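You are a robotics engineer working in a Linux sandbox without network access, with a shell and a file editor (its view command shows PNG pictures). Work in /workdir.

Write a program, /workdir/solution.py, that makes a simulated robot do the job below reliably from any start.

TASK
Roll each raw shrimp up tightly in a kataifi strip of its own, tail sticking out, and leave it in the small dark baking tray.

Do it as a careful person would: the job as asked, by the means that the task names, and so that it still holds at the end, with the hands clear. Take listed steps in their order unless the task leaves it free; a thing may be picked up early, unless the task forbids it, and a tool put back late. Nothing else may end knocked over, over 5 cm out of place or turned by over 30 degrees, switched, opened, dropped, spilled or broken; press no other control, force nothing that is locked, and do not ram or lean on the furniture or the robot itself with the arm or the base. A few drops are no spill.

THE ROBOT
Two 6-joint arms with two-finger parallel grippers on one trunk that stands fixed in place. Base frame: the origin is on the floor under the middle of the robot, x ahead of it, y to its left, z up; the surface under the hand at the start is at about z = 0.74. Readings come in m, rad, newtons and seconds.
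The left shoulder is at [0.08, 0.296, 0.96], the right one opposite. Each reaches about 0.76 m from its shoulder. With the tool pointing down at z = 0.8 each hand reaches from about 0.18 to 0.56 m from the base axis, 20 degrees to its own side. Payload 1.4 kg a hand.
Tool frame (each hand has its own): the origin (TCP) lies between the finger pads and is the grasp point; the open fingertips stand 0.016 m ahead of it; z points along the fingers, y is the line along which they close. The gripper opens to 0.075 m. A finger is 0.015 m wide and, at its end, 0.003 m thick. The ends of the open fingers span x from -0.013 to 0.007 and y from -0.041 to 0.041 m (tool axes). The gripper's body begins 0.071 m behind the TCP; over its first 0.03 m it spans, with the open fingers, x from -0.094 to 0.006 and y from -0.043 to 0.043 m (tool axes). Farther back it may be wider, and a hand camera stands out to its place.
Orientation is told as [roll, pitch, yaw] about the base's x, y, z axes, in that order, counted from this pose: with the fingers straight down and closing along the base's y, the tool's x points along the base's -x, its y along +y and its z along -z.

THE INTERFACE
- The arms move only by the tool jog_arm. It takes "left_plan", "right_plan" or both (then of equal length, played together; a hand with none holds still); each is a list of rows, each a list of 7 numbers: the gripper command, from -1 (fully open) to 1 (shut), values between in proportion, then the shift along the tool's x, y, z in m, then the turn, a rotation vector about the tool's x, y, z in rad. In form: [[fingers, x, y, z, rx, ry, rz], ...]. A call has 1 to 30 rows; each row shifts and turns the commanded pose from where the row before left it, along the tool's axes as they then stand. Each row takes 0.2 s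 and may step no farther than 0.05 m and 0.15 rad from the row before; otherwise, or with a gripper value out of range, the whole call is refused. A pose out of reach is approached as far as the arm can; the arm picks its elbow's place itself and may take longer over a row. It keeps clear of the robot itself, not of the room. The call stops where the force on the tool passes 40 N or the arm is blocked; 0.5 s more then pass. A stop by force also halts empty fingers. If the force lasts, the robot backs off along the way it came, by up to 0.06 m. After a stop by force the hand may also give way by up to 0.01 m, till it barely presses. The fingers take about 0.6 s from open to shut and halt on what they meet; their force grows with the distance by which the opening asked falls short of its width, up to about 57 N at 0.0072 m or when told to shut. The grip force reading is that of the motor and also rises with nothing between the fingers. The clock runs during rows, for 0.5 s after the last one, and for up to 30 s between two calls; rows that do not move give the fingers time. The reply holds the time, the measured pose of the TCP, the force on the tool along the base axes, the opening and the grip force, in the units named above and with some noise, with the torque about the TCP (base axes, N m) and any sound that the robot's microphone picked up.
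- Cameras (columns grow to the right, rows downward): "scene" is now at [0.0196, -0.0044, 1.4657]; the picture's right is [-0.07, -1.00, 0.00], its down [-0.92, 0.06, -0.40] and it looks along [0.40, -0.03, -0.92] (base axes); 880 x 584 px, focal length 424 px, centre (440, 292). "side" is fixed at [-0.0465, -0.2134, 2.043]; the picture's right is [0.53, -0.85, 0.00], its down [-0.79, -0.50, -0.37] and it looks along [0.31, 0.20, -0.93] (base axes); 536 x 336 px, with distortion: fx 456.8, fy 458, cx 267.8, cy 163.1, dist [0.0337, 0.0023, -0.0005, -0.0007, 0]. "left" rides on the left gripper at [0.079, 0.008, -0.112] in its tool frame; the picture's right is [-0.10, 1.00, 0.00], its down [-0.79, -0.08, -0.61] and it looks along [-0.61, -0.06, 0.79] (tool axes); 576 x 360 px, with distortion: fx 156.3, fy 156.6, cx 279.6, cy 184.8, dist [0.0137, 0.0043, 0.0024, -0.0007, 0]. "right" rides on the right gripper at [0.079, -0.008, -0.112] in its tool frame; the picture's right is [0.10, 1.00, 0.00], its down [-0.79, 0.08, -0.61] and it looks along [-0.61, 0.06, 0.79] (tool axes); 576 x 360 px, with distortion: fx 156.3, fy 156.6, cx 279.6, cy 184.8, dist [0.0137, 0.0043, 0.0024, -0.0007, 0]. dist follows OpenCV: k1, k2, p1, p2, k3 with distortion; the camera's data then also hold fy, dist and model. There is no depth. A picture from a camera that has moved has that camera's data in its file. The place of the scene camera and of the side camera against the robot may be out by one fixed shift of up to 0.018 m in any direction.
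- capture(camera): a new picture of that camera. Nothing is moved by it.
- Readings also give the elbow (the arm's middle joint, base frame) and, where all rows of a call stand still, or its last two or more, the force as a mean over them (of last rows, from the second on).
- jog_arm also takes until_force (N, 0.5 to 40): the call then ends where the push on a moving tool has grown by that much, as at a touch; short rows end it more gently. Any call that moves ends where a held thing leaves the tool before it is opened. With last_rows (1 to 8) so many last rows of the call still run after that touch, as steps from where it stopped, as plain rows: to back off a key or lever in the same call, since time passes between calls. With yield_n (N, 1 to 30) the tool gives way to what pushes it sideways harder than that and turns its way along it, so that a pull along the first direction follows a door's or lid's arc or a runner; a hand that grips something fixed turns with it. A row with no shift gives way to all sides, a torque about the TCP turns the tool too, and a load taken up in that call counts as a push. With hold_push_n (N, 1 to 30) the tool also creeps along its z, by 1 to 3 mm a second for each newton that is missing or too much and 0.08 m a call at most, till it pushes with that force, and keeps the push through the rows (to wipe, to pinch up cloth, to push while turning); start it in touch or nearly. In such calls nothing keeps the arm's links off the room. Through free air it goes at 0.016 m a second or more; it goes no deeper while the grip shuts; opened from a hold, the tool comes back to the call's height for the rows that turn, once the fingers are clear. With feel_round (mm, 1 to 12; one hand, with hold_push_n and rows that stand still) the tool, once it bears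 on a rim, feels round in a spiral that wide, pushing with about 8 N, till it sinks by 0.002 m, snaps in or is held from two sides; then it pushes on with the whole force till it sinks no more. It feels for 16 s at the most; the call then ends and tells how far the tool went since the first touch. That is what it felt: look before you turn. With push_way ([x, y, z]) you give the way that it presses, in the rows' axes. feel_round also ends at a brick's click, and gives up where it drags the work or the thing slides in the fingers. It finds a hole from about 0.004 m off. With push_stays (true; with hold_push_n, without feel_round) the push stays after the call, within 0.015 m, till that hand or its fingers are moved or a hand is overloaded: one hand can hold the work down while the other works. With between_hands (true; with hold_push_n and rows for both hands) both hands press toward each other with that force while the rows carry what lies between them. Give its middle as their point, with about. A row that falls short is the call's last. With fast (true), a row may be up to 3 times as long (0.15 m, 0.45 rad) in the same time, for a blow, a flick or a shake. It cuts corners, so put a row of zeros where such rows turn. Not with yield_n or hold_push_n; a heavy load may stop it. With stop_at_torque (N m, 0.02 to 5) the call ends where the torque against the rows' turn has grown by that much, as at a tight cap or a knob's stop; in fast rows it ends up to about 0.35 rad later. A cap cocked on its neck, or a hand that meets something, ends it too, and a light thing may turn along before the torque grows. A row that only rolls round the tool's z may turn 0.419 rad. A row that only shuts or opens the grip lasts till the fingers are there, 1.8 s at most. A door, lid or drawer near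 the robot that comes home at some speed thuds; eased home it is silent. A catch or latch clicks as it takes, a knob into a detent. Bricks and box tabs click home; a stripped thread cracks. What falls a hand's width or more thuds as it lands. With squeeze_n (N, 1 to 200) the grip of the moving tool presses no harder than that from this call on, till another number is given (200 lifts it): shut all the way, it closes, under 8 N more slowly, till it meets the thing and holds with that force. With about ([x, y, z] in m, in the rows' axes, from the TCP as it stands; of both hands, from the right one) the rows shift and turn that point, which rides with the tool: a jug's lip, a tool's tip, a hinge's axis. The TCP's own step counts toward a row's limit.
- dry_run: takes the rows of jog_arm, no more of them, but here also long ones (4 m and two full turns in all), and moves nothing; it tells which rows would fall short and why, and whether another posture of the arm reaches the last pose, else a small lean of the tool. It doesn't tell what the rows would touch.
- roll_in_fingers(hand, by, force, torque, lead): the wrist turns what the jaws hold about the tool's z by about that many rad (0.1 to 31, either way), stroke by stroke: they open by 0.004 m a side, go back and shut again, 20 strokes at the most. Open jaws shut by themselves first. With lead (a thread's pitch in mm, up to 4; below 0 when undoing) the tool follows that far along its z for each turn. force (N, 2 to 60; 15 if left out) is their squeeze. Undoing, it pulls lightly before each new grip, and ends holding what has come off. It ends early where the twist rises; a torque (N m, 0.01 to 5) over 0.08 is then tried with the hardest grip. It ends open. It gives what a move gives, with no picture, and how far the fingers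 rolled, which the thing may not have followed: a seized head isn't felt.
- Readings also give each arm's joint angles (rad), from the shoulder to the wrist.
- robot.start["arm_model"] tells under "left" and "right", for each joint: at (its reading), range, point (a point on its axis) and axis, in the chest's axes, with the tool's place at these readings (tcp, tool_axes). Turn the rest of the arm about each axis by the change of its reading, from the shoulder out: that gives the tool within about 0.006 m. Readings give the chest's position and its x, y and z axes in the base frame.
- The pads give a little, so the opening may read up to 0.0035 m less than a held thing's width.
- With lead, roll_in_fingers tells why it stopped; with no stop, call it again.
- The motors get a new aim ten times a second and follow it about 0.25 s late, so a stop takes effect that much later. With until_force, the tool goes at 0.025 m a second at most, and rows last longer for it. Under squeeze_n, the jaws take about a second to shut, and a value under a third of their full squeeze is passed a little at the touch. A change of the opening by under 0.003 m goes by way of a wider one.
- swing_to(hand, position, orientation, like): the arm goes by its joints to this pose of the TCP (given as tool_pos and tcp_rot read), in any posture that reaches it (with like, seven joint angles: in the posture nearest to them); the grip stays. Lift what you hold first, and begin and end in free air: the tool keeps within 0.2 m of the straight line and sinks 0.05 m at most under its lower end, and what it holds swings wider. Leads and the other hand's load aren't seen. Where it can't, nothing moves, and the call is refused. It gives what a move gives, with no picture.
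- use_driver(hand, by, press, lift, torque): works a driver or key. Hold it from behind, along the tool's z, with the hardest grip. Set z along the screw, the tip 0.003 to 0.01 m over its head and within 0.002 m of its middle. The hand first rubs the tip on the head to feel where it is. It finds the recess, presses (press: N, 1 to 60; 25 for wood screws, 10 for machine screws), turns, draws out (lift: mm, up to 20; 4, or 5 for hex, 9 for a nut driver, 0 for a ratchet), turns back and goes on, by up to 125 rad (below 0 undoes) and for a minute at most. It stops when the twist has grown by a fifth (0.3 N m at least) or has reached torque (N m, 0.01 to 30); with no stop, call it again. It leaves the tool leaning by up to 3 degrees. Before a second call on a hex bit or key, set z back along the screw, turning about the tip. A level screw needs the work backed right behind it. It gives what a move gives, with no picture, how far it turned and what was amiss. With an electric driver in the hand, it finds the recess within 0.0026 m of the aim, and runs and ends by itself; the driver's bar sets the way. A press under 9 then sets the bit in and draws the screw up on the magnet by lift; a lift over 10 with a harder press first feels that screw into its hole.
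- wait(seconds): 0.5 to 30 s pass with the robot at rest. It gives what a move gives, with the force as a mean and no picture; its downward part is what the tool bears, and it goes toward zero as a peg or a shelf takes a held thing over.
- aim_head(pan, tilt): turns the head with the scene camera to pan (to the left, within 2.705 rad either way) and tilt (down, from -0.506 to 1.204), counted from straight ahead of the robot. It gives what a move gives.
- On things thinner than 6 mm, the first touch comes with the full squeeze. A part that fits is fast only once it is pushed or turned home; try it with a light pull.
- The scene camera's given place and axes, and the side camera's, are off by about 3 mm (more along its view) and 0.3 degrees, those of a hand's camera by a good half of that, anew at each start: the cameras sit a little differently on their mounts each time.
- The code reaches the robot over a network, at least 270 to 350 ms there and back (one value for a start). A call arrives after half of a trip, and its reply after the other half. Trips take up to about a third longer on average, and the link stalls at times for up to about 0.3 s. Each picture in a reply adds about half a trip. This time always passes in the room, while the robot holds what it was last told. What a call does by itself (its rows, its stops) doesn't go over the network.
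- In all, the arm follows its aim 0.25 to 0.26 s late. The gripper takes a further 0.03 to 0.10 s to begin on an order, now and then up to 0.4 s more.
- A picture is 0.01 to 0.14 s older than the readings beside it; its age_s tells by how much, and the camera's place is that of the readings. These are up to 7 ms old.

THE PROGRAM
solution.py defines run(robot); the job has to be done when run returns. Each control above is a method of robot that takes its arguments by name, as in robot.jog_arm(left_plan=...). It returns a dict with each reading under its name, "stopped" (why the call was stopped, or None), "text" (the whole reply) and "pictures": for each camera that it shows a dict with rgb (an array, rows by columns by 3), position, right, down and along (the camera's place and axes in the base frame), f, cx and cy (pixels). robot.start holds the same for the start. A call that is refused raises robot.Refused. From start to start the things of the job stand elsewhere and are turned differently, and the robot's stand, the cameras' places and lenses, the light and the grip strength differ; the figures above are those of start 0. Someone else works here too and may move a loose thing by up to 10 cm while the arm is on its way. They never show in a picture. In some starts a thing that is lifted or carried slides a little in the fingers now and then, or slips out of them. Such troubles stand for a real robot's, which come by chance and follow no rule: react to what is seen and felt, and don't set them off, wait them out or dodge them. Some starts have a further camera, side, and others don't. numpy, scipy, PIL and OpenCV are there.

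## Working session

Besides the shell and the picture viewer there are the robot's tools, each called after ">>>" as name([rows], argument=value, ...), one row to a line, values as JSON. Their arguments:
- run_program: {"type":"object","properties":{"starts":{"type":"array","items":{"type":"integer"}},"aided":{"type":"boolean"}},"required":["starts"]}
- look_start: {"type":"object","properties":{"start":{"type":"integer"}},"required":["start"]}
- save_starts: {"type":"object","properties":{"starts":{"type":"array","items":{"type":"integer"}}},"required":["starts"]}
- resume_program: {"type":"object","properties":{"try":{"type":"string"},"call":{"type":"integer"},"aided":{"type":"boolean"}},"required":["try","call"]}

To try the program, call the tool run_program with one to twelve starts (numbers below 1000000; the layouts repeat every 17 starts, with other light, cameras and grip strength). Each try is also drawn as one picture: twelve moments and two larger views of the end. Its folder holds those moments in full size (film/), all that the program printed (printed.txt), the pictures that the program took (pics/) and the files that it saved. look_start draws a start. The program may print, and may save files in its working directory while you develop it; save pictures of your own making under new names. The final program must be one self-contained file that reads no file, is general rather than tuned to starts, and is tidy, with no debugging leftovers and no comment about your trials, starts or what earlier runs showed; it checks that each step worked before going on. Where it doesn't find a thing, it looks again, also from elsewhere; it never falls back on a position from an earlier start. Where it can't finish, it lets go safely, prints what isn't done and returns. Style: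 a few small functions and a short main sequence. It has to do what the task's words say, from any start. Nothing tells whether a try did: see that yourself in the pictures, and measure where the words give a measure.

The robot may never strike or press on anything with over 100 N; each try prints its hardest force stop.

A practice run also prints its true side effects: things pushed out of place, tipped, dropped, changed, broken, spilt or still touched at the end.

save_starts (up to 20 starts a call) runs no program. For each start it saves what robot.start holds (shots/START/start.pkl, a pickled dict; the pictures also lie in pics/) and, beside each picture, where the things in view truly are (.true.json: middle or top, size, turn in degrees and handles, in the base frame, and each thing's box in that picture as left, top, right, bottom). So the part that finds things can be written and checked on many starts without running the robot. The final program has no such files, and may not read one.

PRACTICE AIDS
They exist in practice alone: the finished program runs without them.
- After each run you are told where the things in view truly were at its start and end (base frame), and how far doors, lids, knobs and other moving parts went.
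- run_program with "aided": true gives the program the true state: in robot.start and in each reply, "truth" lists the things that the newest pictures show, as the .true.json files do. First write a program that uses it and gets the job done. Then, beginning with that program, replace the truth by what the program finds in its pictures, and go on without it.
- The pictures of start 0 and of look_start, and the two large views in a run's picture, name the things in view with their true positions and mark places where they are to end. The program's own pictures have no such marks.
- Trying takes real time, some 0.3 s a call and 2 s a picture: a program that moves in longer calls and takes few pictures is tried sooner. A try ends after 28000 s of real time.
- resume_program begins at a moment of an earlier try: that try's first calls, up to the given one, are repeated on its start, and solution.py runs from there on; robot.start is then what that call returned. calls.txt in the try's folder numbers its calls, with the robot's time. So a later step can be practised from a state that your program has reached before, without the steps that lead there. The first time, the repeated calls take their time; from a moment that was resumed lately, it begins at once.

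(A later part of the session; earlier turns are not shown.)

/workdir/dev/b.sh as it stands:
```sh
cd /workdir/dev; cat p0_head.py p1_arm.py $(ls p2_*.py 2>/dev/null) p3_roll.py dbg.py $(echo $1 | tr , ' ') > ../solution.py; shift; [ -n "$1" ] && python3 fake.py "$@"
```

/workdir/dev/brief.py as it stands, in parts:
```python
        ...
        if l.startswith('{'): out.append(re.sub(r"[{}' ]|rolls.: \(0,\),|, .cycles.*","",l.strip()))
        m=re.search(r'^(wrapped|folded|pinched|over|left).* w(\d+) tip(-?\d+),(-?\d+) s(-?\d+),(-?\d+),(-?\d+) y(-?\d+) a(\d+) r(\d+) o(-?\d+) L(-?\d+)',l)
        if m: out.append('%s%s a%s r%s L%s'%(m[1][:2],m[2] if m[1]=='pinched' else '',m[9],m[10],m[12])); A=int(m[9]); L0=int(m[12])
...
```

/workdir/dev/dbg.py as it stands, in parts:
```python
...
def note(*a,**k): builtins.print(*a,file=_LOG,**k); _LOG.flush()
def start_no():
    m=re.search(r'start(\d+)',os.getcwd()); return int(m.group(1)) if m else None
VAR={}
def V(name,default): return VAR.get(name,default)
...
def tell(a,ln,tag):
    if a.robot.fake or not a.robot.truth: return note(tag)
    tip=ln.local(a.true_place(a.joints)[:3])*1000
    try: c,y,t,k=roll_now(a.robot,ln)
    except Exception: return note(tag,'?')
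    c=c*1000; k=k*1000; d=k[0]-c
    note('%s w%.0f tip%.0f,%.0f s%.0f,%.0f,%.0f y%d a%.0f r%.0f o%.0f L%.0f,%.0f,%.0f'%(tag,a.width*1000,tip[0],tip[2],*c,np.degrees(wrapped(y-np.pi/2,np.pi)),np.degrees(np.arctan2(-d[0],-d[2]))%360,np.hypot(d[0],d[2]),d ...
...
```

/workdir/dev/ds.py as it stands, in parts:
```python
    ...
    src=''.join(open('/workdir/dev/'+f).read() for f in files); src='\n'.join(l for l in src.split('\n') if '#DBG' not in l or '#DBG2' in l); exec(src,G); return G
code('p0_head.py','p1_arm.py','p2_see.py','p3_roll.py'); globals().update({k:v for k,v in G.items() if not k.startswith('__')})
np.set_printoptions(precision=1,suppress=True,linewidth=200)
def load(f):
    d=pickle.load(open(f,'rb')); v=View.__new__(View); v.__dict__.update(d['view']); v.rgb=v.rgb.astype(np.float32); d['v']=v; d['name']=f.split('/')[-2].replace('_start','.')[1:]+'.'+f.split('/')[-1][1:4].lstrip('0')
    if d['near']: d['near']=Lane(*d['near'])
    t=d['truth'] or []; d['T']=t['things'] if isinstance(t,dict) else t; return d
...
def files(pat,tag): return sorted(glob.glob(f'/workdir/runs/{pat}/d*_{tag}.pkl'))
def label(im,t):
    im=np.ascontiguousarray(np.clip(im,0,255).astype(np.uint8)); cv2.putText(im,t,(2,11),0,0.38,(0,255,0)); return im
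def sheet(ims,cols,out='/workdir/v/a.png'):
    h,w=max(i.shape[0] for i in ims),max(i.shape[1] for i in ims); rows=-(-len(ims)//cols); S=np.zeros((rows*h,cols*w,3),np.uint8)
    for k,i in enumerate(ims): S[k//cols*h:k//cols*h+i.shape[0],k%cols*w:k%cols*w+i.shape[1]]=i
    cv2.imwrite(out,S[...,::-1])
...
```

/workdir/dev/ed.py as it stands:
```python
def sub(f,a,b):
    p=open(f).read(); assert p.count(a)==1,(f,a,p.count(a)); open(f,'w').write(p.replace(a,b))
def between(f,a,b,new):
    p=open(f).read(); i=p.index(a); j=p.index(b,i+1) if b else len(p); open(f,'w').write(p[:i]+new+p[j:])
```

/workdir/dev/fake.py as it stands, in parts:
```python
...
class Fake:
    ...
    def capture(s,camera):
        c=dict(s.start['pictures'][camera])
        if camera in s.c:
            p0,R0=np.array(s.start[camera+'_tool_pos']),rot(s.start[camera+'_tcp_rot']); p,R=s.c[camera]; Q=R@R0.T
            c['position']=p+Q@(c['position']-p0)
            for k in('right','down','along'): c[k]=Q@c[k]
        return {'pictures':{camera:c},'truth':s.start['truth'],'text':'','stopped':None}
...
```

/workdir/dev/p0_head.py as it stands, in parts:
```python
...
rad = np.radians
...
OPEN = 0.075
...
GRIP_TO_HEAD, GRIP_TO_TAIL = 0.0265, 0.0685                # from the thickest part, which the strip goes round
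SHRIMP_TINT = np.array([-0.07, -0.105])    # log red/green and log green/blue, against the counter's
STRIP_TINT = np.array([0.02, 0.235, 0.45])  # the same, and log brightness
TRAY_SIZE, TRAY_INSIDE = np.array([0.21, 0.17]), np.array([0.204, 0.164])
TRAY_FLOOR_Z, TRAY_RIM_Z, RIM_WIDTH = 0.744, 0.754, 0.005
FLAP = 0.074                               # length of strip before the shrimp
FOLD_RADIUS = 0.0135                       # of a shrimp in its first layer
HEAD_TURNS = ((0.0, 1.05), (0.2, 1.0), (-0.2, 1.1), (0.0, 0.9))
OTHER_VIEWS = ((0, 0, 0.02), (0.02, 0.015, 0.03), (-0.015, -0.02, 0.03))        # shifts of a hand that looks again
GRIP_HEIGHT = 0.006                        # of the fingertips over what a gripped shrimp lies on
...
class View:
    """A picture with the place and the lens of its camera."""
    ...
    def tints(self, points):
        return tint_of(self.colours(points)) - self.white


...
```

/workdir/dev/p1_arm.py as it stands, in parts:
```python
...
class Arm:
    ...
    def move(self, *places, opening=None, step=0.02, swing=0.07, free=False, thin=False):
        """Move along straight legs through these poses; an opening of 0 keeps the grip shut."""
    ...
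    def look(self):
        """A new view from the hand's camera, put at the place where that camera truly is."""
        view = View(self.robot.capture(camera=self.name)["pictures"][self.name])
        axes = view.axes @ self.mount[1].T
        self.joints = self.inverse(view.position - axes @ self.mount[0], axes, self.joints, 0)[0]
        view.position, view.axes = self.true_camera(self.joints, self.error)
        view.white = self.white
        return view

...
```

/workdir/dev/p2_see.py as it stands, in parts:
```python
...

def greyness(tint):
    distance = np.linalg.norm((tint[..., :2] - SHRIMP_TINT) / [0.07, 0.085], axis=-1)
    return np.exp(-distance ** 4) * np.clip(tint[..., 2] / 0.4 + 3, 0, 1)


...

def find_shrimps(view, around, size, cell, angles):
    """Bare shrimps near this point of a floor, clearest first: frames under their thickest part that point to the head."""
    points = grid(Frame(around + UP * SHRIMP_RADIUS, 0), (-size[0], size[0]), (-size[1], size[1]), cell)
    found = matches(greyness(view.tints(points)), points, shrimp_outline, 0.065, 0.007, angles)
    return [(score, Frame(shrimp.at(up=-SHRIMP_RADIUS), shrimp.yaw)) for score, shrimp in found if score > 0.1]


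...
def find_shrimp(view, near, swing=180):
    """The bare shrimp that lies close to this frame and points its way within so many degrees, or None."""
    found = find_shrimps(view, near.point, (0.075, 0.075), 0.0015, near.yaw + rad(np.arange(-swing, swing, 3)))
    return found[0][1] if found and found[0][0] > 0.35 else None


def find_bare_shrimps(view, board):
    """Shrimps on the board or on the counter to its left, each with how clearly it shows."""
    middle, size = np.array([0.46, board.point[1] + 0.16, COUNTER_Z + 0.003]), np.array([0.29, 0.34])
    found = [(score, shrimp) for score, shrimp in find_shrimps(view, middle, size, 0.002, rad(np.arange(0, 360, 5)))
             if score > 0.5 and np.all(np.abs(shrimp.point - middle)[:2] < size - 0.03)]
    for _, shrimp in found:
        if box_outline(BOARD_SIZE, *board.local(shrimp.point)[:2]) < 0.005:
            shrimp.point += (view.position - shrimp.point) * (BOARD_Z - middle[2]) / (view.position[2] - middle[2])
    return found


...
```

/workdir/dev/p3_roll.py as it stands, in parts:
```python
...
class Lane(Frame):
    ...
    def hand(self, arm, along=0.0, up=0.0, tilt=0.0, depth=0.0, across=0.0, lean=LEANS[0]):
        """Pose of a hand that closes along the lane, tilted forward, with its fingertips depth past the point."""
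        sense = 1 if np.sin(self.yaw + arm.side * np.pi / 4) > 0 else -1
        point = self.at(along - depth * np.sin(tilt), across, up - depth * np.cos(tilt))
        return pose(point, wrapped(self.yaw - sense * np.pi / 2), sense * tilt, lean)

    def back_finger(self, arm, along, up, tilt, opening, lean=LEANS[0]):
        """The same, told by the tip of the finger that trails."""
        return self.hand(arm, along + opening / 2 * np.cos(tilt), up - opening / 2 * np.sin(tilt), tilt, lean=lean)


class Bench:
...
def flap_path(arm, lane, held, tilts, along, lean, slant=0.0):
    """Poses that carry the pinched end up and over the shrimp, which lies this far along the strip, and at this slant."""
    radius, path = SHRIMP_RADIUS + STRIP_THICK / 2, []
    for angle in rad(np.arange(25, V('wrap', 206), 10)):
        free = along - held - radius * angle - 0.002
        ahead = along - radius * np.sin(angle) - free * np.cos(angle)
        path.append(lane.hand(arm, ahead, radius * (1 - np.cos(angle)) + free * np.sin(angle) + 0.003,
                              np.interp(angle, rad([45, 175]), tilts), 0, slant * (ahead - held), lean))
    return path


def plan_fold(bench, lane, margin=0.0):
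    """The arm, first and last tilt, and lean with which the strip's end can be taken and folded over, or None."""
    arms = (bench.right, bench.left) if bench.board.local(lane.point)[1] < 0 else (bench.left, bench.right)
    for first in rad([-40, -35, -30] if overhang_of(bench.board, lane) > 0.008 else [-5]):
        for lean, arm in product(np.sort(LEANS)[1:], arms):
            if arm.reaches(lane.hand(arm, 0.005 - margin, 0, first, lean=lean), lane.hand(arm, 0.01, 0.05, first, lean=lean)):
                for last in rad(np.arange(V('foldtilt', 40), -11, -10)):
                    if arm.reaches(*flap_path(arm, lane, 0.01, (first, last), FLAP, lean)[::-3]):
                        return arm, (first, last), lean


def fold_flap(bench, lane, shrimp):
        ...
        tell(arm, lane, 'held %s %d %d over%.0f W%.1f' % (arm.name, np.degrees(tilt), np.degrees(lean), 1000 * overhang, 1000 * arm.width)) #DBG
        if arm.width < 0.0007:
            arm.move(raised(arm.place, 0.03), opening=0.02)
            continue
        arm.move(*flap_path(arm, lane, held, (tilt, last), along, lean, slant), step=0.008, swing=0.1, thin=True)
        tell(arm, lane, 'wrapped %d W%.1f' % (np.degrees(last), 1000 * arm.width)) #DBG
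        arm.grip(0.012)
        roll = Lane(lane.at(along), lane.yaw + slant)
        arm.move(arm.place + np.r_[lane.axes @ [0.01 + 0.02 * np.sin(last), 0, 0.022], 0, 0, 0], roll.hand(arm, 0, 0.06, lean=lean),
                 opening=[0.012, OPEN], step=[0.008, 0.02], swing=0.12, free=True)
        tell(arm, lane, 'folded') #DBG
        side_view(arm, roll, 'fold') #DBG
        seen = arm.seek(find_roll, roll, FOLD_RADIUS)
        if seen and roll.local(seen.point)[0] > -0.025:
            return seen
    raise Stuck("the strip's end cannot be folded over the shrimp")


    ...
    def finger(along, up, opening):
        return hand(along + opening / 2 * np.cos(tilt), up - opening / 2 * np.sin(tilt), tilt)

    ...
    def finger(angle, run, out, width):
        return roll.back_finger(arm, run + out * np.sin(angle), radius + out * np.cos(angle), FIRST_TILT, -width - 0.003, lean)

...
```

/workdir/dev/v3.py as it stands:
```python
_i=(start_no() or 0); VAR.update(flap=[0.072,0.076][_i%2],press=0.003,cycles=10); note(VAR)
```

```bash
cd /workdir/dev; mkdir -p old5; cp p*.py dbg.py old5/; python3 - <<'E'
from ed import *
sub('p1_arm.py','''        view = View(self.robot.capture(camera=self.name)["pictures"][self.name])
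''','''        before = 0
        for _ in range(4):                 # a picture is older than its readings, so it counts once the next one is alike
            view = View(self.robot.capture(camera=self.name)["pictures"][self.name])
            shades = np.log(cv2.resize(view.rgb[..., 1], None, fx=1 / 6, fy=1 / 6, interpolation=cv2.INTER_AREA) + 20)
            if np.std(shades - before) < 0.04:
                break
            before = shades
''')
sub('p0_head.py','''SHRIMP_TINT = np.array([-0.07, -0.105])    # log red/green and log green/blue, against the counter's
''','''SHRIMP_TINT = np.array([-0.07, -0.105])    # log red/green and log green/blue, against the counter's
SHADED_TINT = np.array([-0.055, -0.08])    # of a shrimp in the shade of a hand
''')
sub('p0_head.py',"(-0.015, -0.02, 0.03))        # shifts","(-0.015, -0.02, 0.03), (-0.03, 0, 0))   # shifts")
sub('p2_see.py','''def greyness(tint):
    distance = np.linalg.norm((tint[..., :2] - SHRIMP_TINT)''','''def greyness(tint, grey):
    distance = np.linalg.norm((tint[..., :2] - grey)''')
sub('p2_see.py','def find_shrimps(view, around, size, cell, angles):','def find_shrimps(view, grey, around, size, cell, angles):')
sub('p2_see.py','greyness(view.tints(points))','greyness(view.tints(points), grey)')
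sub('p2_see.py','find_shrimps(view, near.point,','find_shrimps(view, SHADED_TINT, near.point,')
sub('p2_see.py','find_shrimps(view, middle,','find_shrimps(view, SHRIMP_TINT, middle,')
sub('p3_roll.py','''    for angle in rad(np.arange(25, V('wrap', 206), 10)):''','''    for angle in rad(np.arange(25, V('wrap', 205) + 1, 10)):''')
sub('p3_roll.py','rad([45, 175]), tilts)',"rad([35, min(175, V('wrap', 205))]), tilts)")
sub('p3_roll.py','''        arm.move(arm.place + np.r_[lane.axes @ [0.01 + 0.02 * np.sin(last), 0, 0.022], 0, 0, 0], roll.hand(arm, 0, 0.06, lean=lean),
                 opening=[0.012, OPEN], step=[0.008, 0.02], swing=0.12, free=True)
''','''        if V('wipe', 1):
            tell(arm, lane, 'opened') #DBG
            wipe_flap(arm, roll, last, lean)
        else:
            arm.move(arm.place + np.r_[lane.axes @ [0.01 + 0.02 * np.sin(last), 0, 0.022], 0, 0, 0], opening=0.012, step=0.008)
        arm.move(roll.hand(arm, 0, 0.06, lean=lean), opening=OPEN, swing=0.12, free=True)
''')
sub('p3_roll.py','''def plan_fold(''','''def wipe_flap(arm, roll, tilt, lean):
    """Stroke the flap down the shrimp's front with the trailing finger."""
    path = ((0.014, 0.032, 0.02), (0.017, 0.021, 0.03), (0.0175, 0.011, 0.03), (0.024, 0.018, 0.03), (0.024, 0.04, 0.03))
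    tilts = min(tilt, rad(25)), *[min(tilt, rad(10))] * 4
    arm.move(*[roll.back_finger(arm, along, up, tilt, opening, lean) for (along, up, opening), tilt in zip(path, tilts)],
             opening=[opening for *_, opening in path], step=0.005, swing=0.1)


def plan_fold(''')
open('v3.py','w').write('''_i=(start_no() or 0); VAR.update(rolls=(0,),flap=0.068,press=0.003,cycles=3,views=1,wrap=[115,135,165][_i//17%3]); note(VAR)
''')
E
sed -i "s/^FLAP = 0.074 /FLAP = 0.068 /" p0_head.py; sed -i 's/\^(wrapped|folded/^(wrapped|opened|folded/' brief.py; sh b.sh v3.py,stub.py 0 1 5 6 | cut -c1-300; sh b.sh v3.py
```

```text
== 0 time 188 way -1 t48|held R -5 5 over-215 W250|wrapped 40 W250|c R [-5 0 42 10]  
== 1 time 222 way 1 t50|held R -40 5 over17 W250|wrapped 10 W250|c R [-15  0 42 10]  
== 5 time 211 way -1 t51|held R -5 5 over-215 W250|wrapped 40 W250|c R [-10  0 42 10]  
== 6 time 221 way 1 t47|held L -40 25 over16 W250|wrapped 20 W250|c R [-15  0 42 10]  
```

>>> run_program(starts=[0,1,2,3,17,18,19,20,34,35,36,37], aided=true)

```text
start 0: the program ran to its end; ended at 289 s after 169 calls; force stops 0; side effects: kw strip is still touched; picture: runs/041_start0/film.png
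truly, at the start (base frame, m): small dark baking tray top [0.34, -0.235, 0.744], turned -90.0 degrees; buttered kataifi strip middle [0.333, 0.093, 0.763], its own corners [[0.219, 0.114, 0.761], [0.218, 0.074, 0.761], [0.449, 0.074, 0.763], [0.449, 0.109, 0.763]], 100% lying open; buttered kataifi strip middle [0.331, -0.037, 0.763], its own corners [[0.216, -0.017, 0.761], [0.217, -0.054, 0.761], [0.445, -0.058, 0.763], [0.448, -0.019, 0.763]], 100% lying open; straightened raw shrimp middle [0.297, 0.328, 0.755], turned -34.0 degrees; straightened raw shrimp middle [0.473, 0.328, 0.75], turned -76.0 degrees; pastry board middle [0.363, 0.027, 0.751], turned -91.0 degrees; blue shrimp dish middle [0.289, 0.304, 0.746], turned -83.0 degrees; small dark baking tray middle [0.34, -0.235, 0.747], turned -90.0 degrees; recipe leaflet middle [0.612, 0.05, 0.873], turned -89.0 degrees
truly, at the end (base frame, m): small dark baking tray top [0.34, -0.231, 0.744], turned -90.0 degrees; buttered kataifi strip middle [0.333, 0.093, 0.763], its own corners [[0.219, 0.114, 0.761], [0.218, 0.074, 0.761], [0.449, 0.074, 0.763], [0.449, 0.109, 0.763]], 100% lying open; buttered kataifi strip middle [0.293, -0.279, 0.873], its own corners [[0.297, -0.291, 0.759], [0.262, -0.282, 0.766], [0.296, -0.286, 0.986], [0.318, -0.294, 0.981]], 11% lying open; straightened raw shrimp middle [0.288, 0.023, 0.772], turned -135.0 degrees; straightened raw shrimp middle [0.473, 0.328, 0.75], turned -76.0 degrees; blue shrimp dish middle [0.289, 0.304, 0.746], turned -83.0 degrees; small dark baking tray middle [0.34, -0.231, 0.747], turned -90.0 degrees; sealed dough carton middle [0.6, -0.328, 0.765], turned -94.0 degrees; pastry board middle [0.363, 0.027, 0.751], turned -91.0 degrees
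Not done: the folded shrimp cannot be lifted

start 1: the program ran to its end; ended at 345 s after 182 calls; force stops 0; side effects: none; picture: runs/041_start1/film.png
truly, at the start (base frame, m): small dark baking tray top [0.49, -0.285, 0.744], turned -90.0 degrees; buttered kataifi strip middle [0.483, 0.05, 0.763], its own corners [[0.368, 0.068, 0.761], [0.368, 0.028, 0.761], [0.599, 0.034, 0.763], [0.598, 0.07, 0.763]], 100% lying open; buttered kataifi strip middle [0.484, -0.08, 0.763], its own corners [[0.368, -0.062, 0.761], [0.371, -0.099, 0.761], [0.598, -0.097, 0.763], [0.6, -0.058, 0.763]], 100% lying open; straightened raw shrimp middle [0.324, 0.179, 0.75], turned -88.0 degrees; straightened raw shrimp middle [0.537, 0.289, 0.755], turned -134.0 degrees; pastry board middle [0.515, -0.015, 0.751], turned -89.0 degrees; small dark baking tray middle [0.49, -0.285, 0.747], turned -90.0 degrees; blue shrimp dish middle [0.536, 0.257, 0.746], turned -112.0 degrees
truly, at the end (base frame, m): small dark baking tray top [0.489, -0.286, 0.744], turned -90.0 degrees; buttered kataifi strip middle [0.483, 0.05, 0.763], its own corners [[0.368, 0.068, 0.761], [0.368, 0.028, 0.761], [0.599, 0.034, 0.763], [0.598, 0.07, 0.763]], 100% lying open; buttered kataifi strip middle [0.449, -0.225, 0.758], its own corners [[0.487, -0.22, 0.749], [0.454, -0.222, 0.749], [0.42, -0.264, 0.745], [0.458, -0.268, 0.749]], 40% lying open; straightened raw shrimp middle [0.435, -0.223, 0.762], turned 4.0 degrees; straightened raw shrimp middle [0.537, 0.289, 0.755], turned -134.0 degrees; small dark baking tray middle [0.489, -0.286, 0.747], turned -90.0 degrees; blue shrimp dish middle [0.536, 0.257, 0.746], turned -112.0 degrees
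Not done: the strip does not wind up

start 2: the program ran to its end; ended at 341 s after 187 calls; force stops 0; side effects: none; picture: runs/041_start2/film.png
truly, at the start (base frame, m): small dark baking tray top [0.49, -0.385, 0.744], turned -90.0 degrees; buttered kataifi strip middle [0.463, -0.051, 0.763], its own corners [[0.349, -0.026, 0.761], [0.347, -0.066, 0.761], [0.577, -0.074, 0.763], [0.579, -0.038, 0.763]], 100% lying open; buttered kataifi strip middle [0.457, -0.181, 0.763], its own corners [[0.342, -0.156, 0.761], [0.342, -0.194, 0.761], [0.569, -0.205, 0.763], [0.573, -0.166, 0.763]], 100% lying open; straightened raw shrimp middle [0.664, 0.167, 0.75], turned -136.0 degrees; straightened raw shrimp middle [0.418, 0.185, 0.755], turned 17.0 degrees; blue shrimp dish middle [0.434, 0.151, 0.746], turned -98.0 degrees; pastry board middle [0.491, -0.117, 0.751], turned -93.0 degrees; small dark baking tray middle [0.49, -0.385, 0.747], turned -90.0 degrees
truly, at the end (base frame, m): small dark baking tray top [0.49, -0.384, 0.744], turned -90.0 degrees; buttered kataifi strip middle [0.463, -0.051, 0.763], its own corners [[0.349, -0.026, 0.761], [0.347, -0.066, 0.761], [0.577, -0.074, 0.763], [0.579, -0.038, 0.763]], 100% lying open; buttered kataifi strip middle [0.434, -0.321, 0.759], its own corners [[0.45, -0.322, 0.753], [0.413, -0.329, 0.755], [0.415, -0.316, 0.748], [0.454, -0.311, 0.749]], 21% lying open; straightened raw shrimp middle [0.451, -0.318, 0.763], turned -177.0 degrees; straightened raw shrimp middle [0.418, 0.185, 0.755], turned 17.0 degrees; small dark baking tray middle [0.49, -0.384, 0.747], turned -90.0 degrees; blue shrimp dish middle [0.434, 0.151, 0.746], turned -98.0 degrees; pastry board middle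 [0.491, -0.117, 0.751], turned -93.0 degrees
Not done: the strip does not wind up

start 3: the program ran to its end; ended at 361 s after 196 calls; force stops 0; side effects: none; picture: runs/041_start3/film.png
truly, at the start (base frame, m): small dark baking tray top [0.39, -0.235, 0.744], turned -90.0 degrees; buttered kataifi strip middle [0.331, 0.101, 0.763], its own corners [[0.218, 0.131, 0.761], [0.214, 0.091, 0.761], [0.445, 0.074, 0.763], [0.448, 0.109, 0.763]], 100% lying open; buttered kataifi strip middle [0.319, -0.028, 0.763], its own corners [[0.206, 0.001, 0.761], [0.204, -0.036, 0.761], [0.431, -0.057, 0.763], [0.437, -0.018, 0.763]], 100% lying open; straightened raw shrimp middle [0.261, 0.316, 0.755], turned 139.0 degrees; straightened raw shrimp middle [0.376, 0.314, 0.755], turned 96.0 degrees; pastry board middle [0.356, 0.033, 0.751], turned -95.0 degrees; blue shrimp dish middle [0.304, 0.334, 0.746], turned -88.0 degrees; small dark baking tray middle [0.39, -0.235, 0.747], turned -90.0 degrees; recipe leaflet middle [0.666, 0.046, 0.873], turned -91.0 degrees
truly, at the end (base frame, m): small dark baking tray top [0.39, -0.244, 0.744], turned -89.0 degrees; buttered kataifi strip middle [0.331, 0.101, 0.763], its own corners [[0.218, 0.131, 0.761], [0.214, 0.091, 0.761], [0.445, 0.074, 0.763], [0.448, 0.109, 0.763]], 100% lying open; buttered kataifi strip middle [0.355, -0.277, 0.751], its own corners [[0.376, -0.184, 0.745], [0.339, -0.186, 0.745], [0.332, -0.318, 0.751], [0.367, -0.307, 0.748]], 68% lying open; straightened raw shrimp middle [0.328, -0.31, 0.762], turned -2.0 degrees; straightened raw shrimp middle [0.375, 0.314, 0.756], turned 95.0 degrees; blue shrimp dish middle [0.302, 0.334, 0.746], turned -88.0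 degrees; small dark baking tray middle [0.39, -0.244, 0.747], turned -89.0 degrees; sealed dough carton middle [0.65, -0.328, 0.765], turned -94.0 degrees; pastry board middle [0.356, 0.033, 0.751], turned -95.0 degrees
Not done: the strip does not wind up

start 17: the program ran to its end; ended at 264 s after 152 calls; force stops 0; side effects: none; picture: runs/041_start17/film.png
truly, at the start (base frame, m): small dark baking tray top [0.34, -0.235, 0.744], turned -90.0 degrees; buttered kataifi strip middle [0.333, 0.093, 0.763], its own corners [[0.219, 0.114, 0.761], [0.218, 0.074, 0.761], [0.449, 0.074, 0.763], [0.449, 0.109, 0.763]], 100% lying open; buttered kataifi strip middle [0.331, -0.037, 0.763], its own corners [[0.216, -0.017, 0.761], [0.217, -0.054, 0.761], [0.445, -0.058, 0.763], [0.448, -0.019, 0.763]], 100% lying open; straightened raw shrimp middle [0.297, 0.328, 0.755], turned -34.0 degrees; straightened raw shrimp middle [0.473, 0.328, 0.75], turned -76.0 degrees; pastry board middle [0.363, 0.027, 0.751], turned -91.0 degrees; blue shrimp dish middle [0.289, 0.304, 0.746], turned -83.0 degrees; small dark baking tray middle [0.34, -0.235, 0.747], turned -90.0 degrees; recipe leaflet middle [0.612, 0.05, 0.873], turned -89.0 degrees
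truly, at the end (base frame, m): small dark baking tray top [0.341, -0.231, 0.744], turned -91.0 degrees; buttered kataifi strip middle [0.333, 0.093, 0.763], its own corners [[0.219, 0.114, 0.761], [0.218, 0.074, 0.761], [0.449, 0.074, 0.763], [0.449, 0.109, 0.763]], 100% lying open; buttered kataifi strip middle [0.356, -0.139, 0.757], its own corners [[0.291, -0.23, 0.745], [0.323, -0.243, 0.745], [0.418, -0.073, 0.785], [0.399, -0.054, 0.772]], 95% lying open; straightened raw shrimp middle [0.26, 0.021, 0.772], turned -136.0 degrees; straightened raw shrimp middle [0.473, 0.328, 0.75], turned -76.0 degrees; blue shrimp dish middle [0.289, 0.304, 0.746], turned -83.0 degrees; small dark baking tray middle [0.341, -0.231, 0.747], turned -91.0 degrees; sealed dough carton middle [0.6, -0.328, 0.765], turned -94.0 degrees; pastry board middle [0.363, 0.027, 0.751], turned -91.0 degrees
Not done: the folded shrimp cannot be lifted

start 18: the program ran to its end; ended at 364 s after 198 calls; force stops 0; side effects: none; picture: runs/041_start18/film.png
truly, at the start (base frame, m): small dark baking tray top [0.49, -0.285, 0.744], turned -90.0 degrees; buttered kataifi strip middle [0.483, 0.05, 0.763], its own corners [[0.368, 0.068, 0.761], [0.368, 0.028, 0.761], [0.599, 0.034, 0.763], [0.598, 0.07, 0.763]], 100% lying open; buttered kataifi strip middle [0.484, -0.08, 0.763], its own corners [[0.368, -0.062, 0.761], [0.371, -0.099, 0.761], [0.598, -0.097, 0.763], [0.6, -0.058, 0.763]], 100% lying open; straightened raw shrimp middle [0.324, 0.179, 0.75], turned -88.0 degrees; straightened raw shrimp middle [0.537, 0.289, 0.755], turned -134.0 degrees; pastry board middle [0.515, -0.015, 0.751], turned -89.0 degrees; blue shrimp dish middle [0.536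, 0.257, 0.746], turned -112.0 degrees; small dark baking tray middle [0.49, -0.285, 0.747], turned -90.0 degrees
truly, at the end (base frame, m): small dark baking tray top [0.489, -0.287, 0.744], turned -90.0 degrees; buttered kataifi strip middle [0.483, 0.05, 0.763], its own corners [[0.368, 0.068, 0.761], [0.368, 0.028, 0.761], [0.599, 0.034, 0.763], [0.598, 0.07, 0.763]], 100% lying open; buttered kataifi strip middle [0.45, -0.227, 0.757], its own corners [[0.483, -0.226, 0.749], [0.446, -0.224, 0.75], [0.429, -0.278, 0.745], [0.468, -0.278, 0.746]], 43% lying open; straightened raw shrimp middle [0.438, -0.22, 0.76], turned 2.0 degrees; straightened raw shrimp middle [0.537, 0.289, 0.755], turned -134.0 degrees; small dark baking tray middle [0.489, -0.287, 0.747], turned -90.0 degrees; blue shrimp dish middle [0.536, 0.257, 0.746], turned -112.0 degrees
Not done: the strip does not wind up

start 19: the program ran to its end; ended at 339 s after 185 calls; force stops 0; side effects: none; picture: runs/041_start19/film.png
truly, at the start (base frame, m): small dark baking tray top [0.49, -0.385, 0.744], turned -90.0 degrees; buttered kataifi strip middle [0.463, -0.051, 0.763], its own corners [[0.349, -0.026, 0.761], [0.347, -0.066, 0.761], [0.577, -0.074, 0.763], [0.579, -0.038, 0.763]], 100% lying open; buttered kataifi strip middle [0.457, -0.181, 0.763], its own corners [[0.342, -0.156, 0.761], [0.342, -0.194, 0.761], [0.569, -0.205, 0.763], [0.573, -0.166, 0.763]], 100% lying open; straightened raw shrimp middle [0.664, 0.167, 0.75], turned -136.0 degrees; straightened raw shrimp middle [0.418, 0.185, 0.755], turned 17.0 degrees; blue shrimp dish middle [0.434, 0.151, 0.746], turned -98.0 degrees; pastry board middle [0.491, -0.117, 0.751], turned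 -93.0 degrees; small dark baking tray middle [0.49, -0.385, 0.747], turned -90.0 degrees; recipe leaflet middle [0.76, -0.115, 0.873], turned -88.0 degrees
truly, at the end (base frame, m): small dark baking tray top [0.489, -0.382, 0.744], turned -91.0 degrees; buttered kataifi strip middle [0.463, -0.051, 0.763], its own corners [[0.349, -0.026, 0.761], [0.347, -0.066, 0.761], [0.577, -0.074, 0.763], [0.579, -0.038, 0.763]], 100% lying open; buttered kataifi strip middle [0.42, -0.323, 0.757], its own corners [[0.448, -0.319, 0.748], [0.411, -0.33, 0.754], [0.392, -0.368, 0.745], [0.43, -0.374, 0.745]], 39% lying open; straightened raw shrimp middle [0.439, -0.312, 0.761], turned -172.0 degrees; straightened raw shrimp middle [0.418, 0.185, 0.755], turned 17.0 degrees; blue shrimp dish middle [0.434, 0.151, 0.746], turned -98.0 degrees; small dark baking tray middle [0.489, -0.382, 0.747], turned -91.0 degrees
Not done: the strip does not wind up

start 20: the program ran to its end; ended at 320 s after 175 calls; force stops 0; side effects: none; picture: runs/041_start20/film.png
truly, at the start (base frame, m): small dark baking tray top [0.39, -0.235, 0.744], turned -90.0 degrees; buttered kataifi strip middle [0.331, 0.101, 0.763], its own corners [[0.218, 0.131, 0.761], [0.214, 0.091, 0.761], [0.445, 0.074, 0.763], [0.448, 0.109, 0.763]], 100% lying open; buttered kataifi strip middle [0.319, -0.028, 0.763], its own corners [[0.206, 0.001, 0.761], [0.204, -0.036, 0.761], [0.431, -0.057, 0.763], [0.437, -0.018, 0.763]], 100% lying open; straightened raw shrimp middle [0.261, 0.316, 0.755], turned 139.0 degrees; straightened raw shrimp middle [0.376, 0.314, 0.755], turned 96.0 degrees; pastry board middle [0.356, 0.033, 0.751], turned -95.0 degrees; blue shrimp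 dish middle [0.304, 0.334, 0.746], turned -88.0 degrees; small dark baking tray middle [0.39, -0.235, 0.747], turned -90.0 degrees; recipe leaflet middle [0.666, 0.046, 0.873], turned -91.0 degrees
truly, at the end (base frame, m): small dark baking tray top [0.389, -0.242, 0.744], turned -89.0 degrees; buttered kataifi strip middle [0.331, 0.101, 0.763], its own corners [[0.218, 0.131, 0.761], [0.214, 0.091, 0.761], [0.445, 0.074, 0.763], [0.448, 0.109, 0.763]], 100% lying open; buttered kataifi strip middle [0.36, -0.302, 0.756], its own corners [[0.388, -0.248, 0.745], [0.351, -0.248, 0.746], [0.336, -0.308, 0.747], [0.376, -0.306, 0.75]], 44% lying open; straightened raw shrimp middle [0.337, -0.313, 0.759], turned 6.0 degrees; straightened raw shrimp middle [0.376, 0.314, 0.755], turned 96.0 degrees; blue shrimp dish middle [0.304, 0.334, 0.746], turned -88.0 degrees; small dark baking tray middle [0.389, -0.242, 0.747], turned -89.0 degrees; pastry board middle [0.356, 0.033, 0.751], turned -95.0 degrees; sealed dough carton middle [0.65, -0.328, 0.765], turned -94.0 degrees
Not done: the strip does not wind up

start 34: the program ran to its end; ended at 335 s after 193 calls; force stops 0; side effects: none; picture: runs/041_start34/film.png
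truly, at the start (base frame, m): small dark baking tray top [0.34, -0.235, 0.744], turned -90.0 degrees; buttered kataifi strip middle [0.333, 0.093, 0.763], its own corners [[0.218, 0.114, 0.761], [0.218, 0.074, 0.761], [0.449, 0.074, 0.763], [0.449, 0.11, 0.763]], 100% lying open; buttered kataifi strip middle [0.331, -0.037, 0.763], its own corners [[0.216, -0.017, 0.761], [0.217, -0.054, 0.761], [0.445, -0.058, 0.763], [0.448, -0.019, 0.763]], 100% lying open; straightened raw shrimp middle [0.297, 0.328, 0.755], turned -34.0 degrees; straightened raw shrimp middle [0.473, 0.328, 0.75], turned -76.0 degrees; blue shrimp dish middle [0.289, 0.304, 0.746], turned -83.0 degrees; pastry board middle [0.363, 0.027, 0.751], turned -91.0 degrees; small dark baking tray middle [0.34, -0.235, 0.747], turned -90.0 degrees; recipe leaflet middle [0.612, 0.05, 0.873], turned -89.0 degrees
truly, at the end (base frame, m): small dark baking tray top [0.34, -0.242, 0.744], turned -89.0 degrees; buttered kataifi strip middle [0.333, 0.093, 0.763], its own corners [[0.218, 0.114, 0.761], [0.218, 0.074, 0.761], [0.449, 0.074, 0.763], [0.449, 0.11, 0.763]], 100% lying open; buttered kataifi strip middle [0.304, -0.288, 0.755], its own corners [[0.329, -0.211, 0.75], [0.291, -0.211, 0.75], [0.279, -0.314, 0.775], [0.317, -0.314, 0.771]], 58% lying open; straightened raw shrimp middle [0.326, -0.309, 0.758], turned 175.0 degrees; straightened raw shrimp middle [0.473, 0.328, 0.75], turned -76.0 degrees; blue shrimp dish middle [0.289, 0.304, 0.746], turned -83.0 degrees; small dark baking tray middle [0.34, -0.242, 0.747], turned -89.0 degrees; sealed dough carton middle [0.6, -0.328, 0.765], turned -94.0 degrees; pastry board middle [0.363, 0.027, 0.751], turned -91.0 degrees
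Not done: the strip does not wind up

start 35: the program ran to its end; ended at 383 s after 199 calls; force stops 0; side effects: none; picture: runs/041_start35/film.png
truly, at the start (base frame, m): small dark baking tray top [0.49, -0.285, 0.744], turned -90.0 degrees; buttered kataifi strip middle [0.483, 0.05, 0.763], its own corners [[0.368, 0.068, 0.761], [0.368, 0.028, 0.761], [0.599, 0.034, 0.763], [0.598, 0.07, 0.763]], 100% lying open; buttered kataifi strip middle [0.484, -0.079, 0.763], its own corners [[0.368, -0.062, 0.761], [0.371, -0.099, 0.761], [0.598, -0.097, 0.763], [0.6, -0.058, 0.763]], 100% lying open; straightened raw shrimp middle [0.324, 0.179, 0.75], turned -88.0 degrees; straightened raw shrimp middle [0.537, 0.289, 0.755], turned -134.0 degrees; blue shrimp dish middle [0.536, 0.257, 0.746], turned -112.0 degrees; pastry board middle [0.515, -0.014, 0.751], turned -89.0 degrees; small dark baking tray middle [0.49, -0.285, 0.747], turned -90.0 degrees
truly, at the end (base frame, m): small dark baking tray top [0.49, -0.288, 0.744], turned -90.0 degrees; buttered kataifi strip middle [0.483, 0.05, 0.763], its own corners [[0.368, 0.068, 0.761], [0.368, 0.028, 0.761], [0.599, 0.034, 0.763], [0.598, 0.07, 0.763]], 100% lying open; buttered kataifi strip middle [0.457, -0.235, 0.756], its own corners [[0.482, -0.235, 0.771], [0.447, -0.222, 0.774], [0.437, -0.304, 0.745], [0.476, -0.305, 0.748]], 50% lying open; straightened raw shrimp middle [0.44, -0.219, 0.758], turned -5.0 degrees; straightened raw shrimp middle [0.537, 0.289, 0.755], turned -134.0 degrees; small dark baking tray middle [0.49, -0.288, 0.747], turned -90.0 degrees; blue shrimp dish middle [0.536, 0.257, 0.746], turned -112.0 degrees
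Not done: the strip does not wind up

start 36: the program ran to its end; ended at 339 s after 184 calls; force stops 0; side effects: none; picture: runs/041_start36/film.png
truly, at the start (base frame, m): small dark baking tray top [0.49, -0.385, 0.744], turned -90.0 degrees; buttered kataifi strip middle [0.463, -0.051, 0.763], its own corners [[0.349, -0.026, 0.761], [0.347, -0.066, 0.761], [0.577, -0.074, 0.763], [0.579, -0.038, 0.763]], 100% lying open; buttered kataifi strip middle [0.457, -0.181, 0.763], its own corners [[0.342, -0.156, 0.761], [0.342, -0.194, 0.761], [0.569, -0.205, 0.763], [0.573, -0.166, 0.763]], 100% lying open; straightened raw shrimp middle [0.664, 0.167, 0.75], turned -136.0 degrees; straightened raw shrimp middle [0.418, 0.185, 0.755], turned 17.0 degrees; blue shrimp dish middle [0.434, 0.151, 0.746], turned -98.0 degrees; pastry board middle [0.491, -0.117, 0.751], turned -93.0 degrees; small dark baking tray middle [0.49, -0.385, 0.747], turned -90.0 degrees
truly, at the end (base frame, m): small dark baking tray top [0.485, -0.381, 0.744], turned -91.0 degrees; buttered kataifi strip middle [0.463, -0.051, 0.763], its own corners [[0.349, -0.026, 0.761], [0.347, -0.066, 0.761], [0.577, -0.074, 0.763], [0.579, -0.038, 0.763]], 100% lying open; buttered kataifi strip middle [0.452, -0.339, 0.752], its own corners [[0.477, -0.302, 0.765], [0.44, -0.304, 0.756], [0.427, -0.419, 0.745], [0.466, -0.423, 0.745]], 63% lying open; straightened raw shrimp middle [0.435, -0.319, 0.758], turned 6.0 degrees; straightened raw shrimp middle [0.418, 0.185, 0.755], turned 17.0 degrees; small dark baking tray middle [0.485, -0.381, 0.747], turned -91.0 degrees; blue shrimp dish middle [0.434, 0.151, 0.746], turned -98.0 degrees
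Not done: the strip does not wind up

start 37: the program ran to its end; ended at 313 s after 176 calls; force stops 0; side effects: none; picture: runs/041_start37/film.png
truly, at the start (base frame, m): small dark baking tray top [0.39, -0.235, 0.744], turned -90.0 degrees; buttered kataifi strip middle [0.331, 0.101, 0.763], its own corners [[0.218, 0.131, 0.761], [0.214, 0.091, 0.761], [0.445, 0.074, 0.763], [0.448, 0.109, 0.763]], 100% lying open; buttered kataifi strip middle [0.319, -0.028, 0.763], its own corners [[0.206, 0.001, 0.761], [0.204, -0.036, 0.761], [0.431, -0.057, 0.763], [0.437, -0.018, 0.763]], 100% lying open; straightened raw shrimp middle [0.261, 0.316, 0.755], turned 139.0 degrees; straightened raw shrimp middle [0.376, 0.314, 0.755], turned 96.0 degrees; pastry board middle [0.356, 0.033, 0.751], turned -95.0 degrees; blue shrimp dish middle [0.304, 0.334, 0.746], turned -88.0 degrees; small dark baking tray middle [0.39, -0.235, 0.747], turned -90.0 degrees; recipe leaflet middle [0.666, 0.046, 0.873], turned -91.0 degrees
truly, at the end (base frame, m): small dark baking tray top [0.388, -0.239, 0.744], turned -90.0 degrees; buttered kataifi strip middle [0.331, 0.101, 0.763], its own corners [[0.218, 0.131, 0.761], [0.214, 0.091, 0.761], [0.445, 0.074, 0.763], [0.448, 0.109, 0.763]], 100% lying open; buttered kataifi strip middle [0.353, -0.273, 0.752], its own corners [[0.369, -0.192, 0.745], [0.332, -0.195, 0.745], [0.331, -0.316, 0.753], [0.358, -0.294, 0.747]], 63% lying open; straightened raw shrimp middle [0.335, -0.298, 0.761], turned 0.0 degrees; straightened raw shrimp middle [0.376, 0.314, 0.755], turned 96.0 degrees; blue shrimp dish middle [0.304, 0.334, 0.746], turned -88.0 degrees; small dark baking tray middle [0.388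, -0.239, 0.747], turned -90.0 degrees; pastry board middle [0.356, 0.033, 0.751], turned -95.0 degrees; sealed dough carton middle [0.65, -0.328, 0.765], turned -94.0 degrees
Not done: the strip does not wind up
```

```bash
cd /workdir; python3 dev/brief.py 041 | sed 's/rolls:(0,),flap:0.068,press:0.003,cycles:3,views:1,//; s/STUCK the strip does not wind up//' | cut -c1-400; cd dev; cat > snaps.py <<'E'
from ds import *
ims=[]
for run in sorted(glob.glob('/workdir/runs/%s_start*'%sys.argv[1]),key=lambda r:int(r.split('start')[-1])):
    for f in sorted(glob.glob(run+'/snap*.png'))[int(sys.argv[2]):int(sys.argv[3])]: ims.append(cv2.imread(f)[...,::-1])
sheet(ims,4)
E
python3 snaps.py 041 0 1
```

```text
0 flap:0.068,press:0.003 p p wr a186 r34 L155 op a185 r30 L153 fo a192 r44 L128 pi8 a103 r30 L-50 pi9 a99 r22 L-50 pi0 a93 r45 L-50 pi0 a88 r60 L-50 STUCK the folded shrimp cannot be lifted
1 flap:0.068,press:0.003 p p wr a183 r48 L156 op a273 r22 L160 fo a290 r17 L160 pi26 a292 r17 L157 ov a338 r17 L140 le a315 r11 L147 [315 L146/154 g15 k21 o-32] [452 L115/121 g21 k21 o-14] [569 L83/89 g18 k26 o-17] 
17 flap:0.068,press:0.003 p wr a183 r35 L150 op a176 r29 L146 fo a173 r55 L122 pi0 a93 r162 L-53 pi5 a95 r151 L-53 pi6 a96 r142 L-53 pi6 a98 r138 L-53 STUCK the folded shrimp cannot be lifted
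18 flap:0.068,press:0.003 p p p wr a200 r41 L156 op a270 r22 L161 fo a281 r21 L161 pi25 a294 r16 L155 ov a346 r15 L144 le a313 r14 L152 [313 L152/160 g17 k15 o-41] [428 L126/127 g21 k16 o-23] [523 L97/105 g20 k23 o-19] 
19 flap:0.068,press:0.003 p p wr a202 r39 L161 op a205 r38 L160 fo a258 r27 L161 pi27 a281 r18 L155 ov a324 r17 L140 le a291 r18 L150 [w-4 291 L150/164 g16 k22 o6] [w-11 438 L115/121 g27 k25 o1] [w+12 579 L79/87 g19 k27 o10] 
2 flap:0.068,press:0.003 p p wr a186 r49 L159 op a222 r16 L160 fo a237 r14 L159 pi26 a274 r13 L161 ov a333 r12 L83 le a309 r13 L91 [w-4 309 L91/117 g21 k77 o-18] [403 L75/102 g17 k73 o-12] [541 L33/63 g21 k82 o-3] 
20 flap:0.068,press:0.003 p wr a209 r31 L164 op a219 r28 L163 fo a273 r18 L163 pi25 a284 r14 L161 ov a331 r13 L152 le a299 r14 L162 [w-8 299 L162/170 g17 k8 o8] [448 L130/131 g18 k7 o10] [564 L96/97 g19 k14 o11] 
3 flap:0.068,press:0.003 p0(w23.0) p wr a168 r34 L162 op a201 r19 L162 fo a219 r16 L161 pi25 a224 r17 L162 ov a266 r16 L154 le a249 r17 L161 [w-5 249 L161/175 g15 k19 o1] [298 L149/158 g20 k21 o10] [295 L145/151 g18 k26 o5] 
34 flap:0.068,press:0.003 p p wr a222 r20 L156 op a235 r21 L162 fo a266 r22 L162 pi25 a281 r19 L155 ov a349 r16 L143 le a276 r20 L150 [w-7 276 L150/160 g18 k25 o5] [296 L150/159 g16 k21 o-17] [405 L123/127 g33 k24 o10] 
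35 flap:0.068,press:0.003 NONE shrimp 6 p p wr a216 r34 L159 op a273 r25 L160 fo a287 r22 L160 pi26 a294 r20 L156 ov a349 r18 L139 le a313 r14 L149 [313 L149/158 g15 k18 o-16] [448 L120/120 g21 k17 o-8] [469 L112/116 g25 k20 o-7] 
36 flap:0.068,press:0.003 p p wr a216 r34 L161 op a233 r28 L164 fo a287 r18 L163 pi25 a297 r14 L158 ov a343 r18 L145 le a292 r20 L159 [w-8 292 L159/165 g17 k13 o-1] [289 L153/162 g18 k19 o-17] [316 L142/149 g15 k25 o-22] 
37 flap:0.068,press:0.003 p wr a214 r20 L161 op a220 r19 L163 fo a256 r19 L163 pi27 a270 r16 L156 ov a320 r14 L143 le a273 r18 L155 [w-8 273 L155/165 g17 k20 o-1] [277 L146/148 g18 k29 o11] [w+5 295 L131/134 g15 k40 o1] 
```

View /workdir/v/a.png

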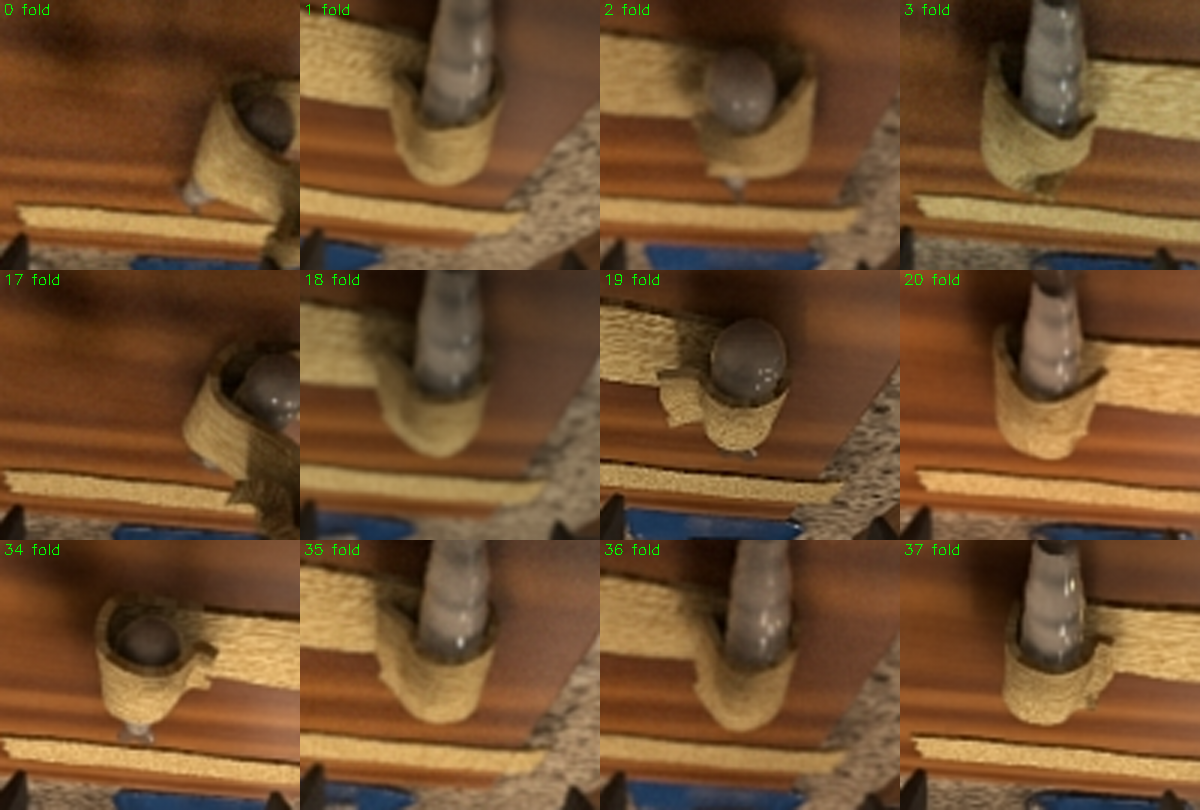

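```bash
cd /workdir/dev; for s in 0 17 34 3 20 37; do grep -h 'pinch floor\|held\|wrapped\|opened' ../runs/041_start$s/log.txt | cut -c1-100; done; grep -A12 'def pinch_end' old4/p3_roll.py; python3 - <<'E'
from ds import *
ims=[]
for s in (0,17):
    for f in files('041_start%d'%s,'roll')[:2]:
        d=load(f); ims.append(label(cv2.resize(d['v'].rgb[60:300,130:430]*1.6,None,fx=2,fy=2,interpolation=cv2.INTER_CUBIC),d['name']))
sheet(ims,2)
E
```

```text
pinch floor -0.1
held right -5 5 over-215 W1.4 w1 tip10,3 s68,2,12 y0 a86 r65 o8 L162,7,-1
wrapped 40 W0.0 w0 tip73,47 s75,2,13 y-3 a186 r34 o15 L155,7,-1
opened w12 tip73,48 s77,2,13 y-4 a185 r30 o19 L153,7,-1
pinch floor -0.9
held right -5 5 over-215 W1.4 w1 tip10,3 s79,3,13 y3 a81 r70 o-1 L160,-1,-1
wrapped 40 W0.0 w0 tip83,43 s89,4,13 y0 a183 r35 o18 L150,-1,-1
opened w12 tip82,43 s93,4,13 y1 a176 r29 o23 L146,-1,-1
pinch floor -0.7
held right -5 5 over-214 W3.9 w4 tip12,3 s63,-8,12 y3 a82 r59 o5 L163,6,-1
wrapped 40 W3.4 w3 tip89,29 s71,-7,14 y2 a222 r20 o10 L156,5,-1
opened w13 tip88,30 s64,-7,13 y3 a235 r21 o11 L162,5,-1
pinch floor -1.3
held right -5 5 over-216 W1.6 w2 tip12,2 s80,4,13 y0 a82 r65 o-1 L162,1,-1
wrapped 40 W0.8 w1 tip72,48 s80,4,13 y0 a168 r34 o13 L162,1,-1
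opened w12 tip71,49 s80,4,13 y0 a201 r19 o2 L162,1,-1
pinch floor -1.4
held right -5 5 over-214 W1.4 w1 tip10,2 s77,-8,13 y0 a83 r65 o1 L163,-1,-1
wrapped 40 W1.0 w1 tip79,40 s77,-8,13 y-1 a209 r31 o3 L164,-1,-1
opened w12 tip78,41 s77,-8,13 y0 a219 r28 o2 L163,-1,-1
pinch floor -1.4
held right -5 5 over-214 W3.9 w4 tip12,2 s77,0,13 y0 a78 r57 o-0 L164,-1,-1
wrapped 40 W3.7 w4 tip84,31 s80,1,12 y4 a214 r20 o3 L161,-1,-1
opened w12 tip84,30 s78,-1,13 y1 a220 r19 o3 L163,0,-1
def pinch_end(arm, lane, tilt, lean):
    """Pinch up the end that lies flat on the board. Returns how far along the strip it is held."""
    opening = 0.022
    finger = partial(lane.back_finger, arm, tilt=tilt, lean=lean)
    arm.move(finger(-0.008, 0.02, opening=opening), opening=opening, free=True)
    floor = arm.feel(finger(-0.008, 0.0, opening=opening)) - lane.point[2]
    note('pinch floor %.1f' % (1000 * floor)) #DBG
    widths = np.linspace(opening, 0.002, 8)
    arm.move(*[finger(0.014 - width, floor + 0.0075 * np.sin(lean), opening=width) for width in widths], opening=widths)
    return 0.011


def flap_path(arm, lane, held, tilts, along, lean, slant=0.0):
```

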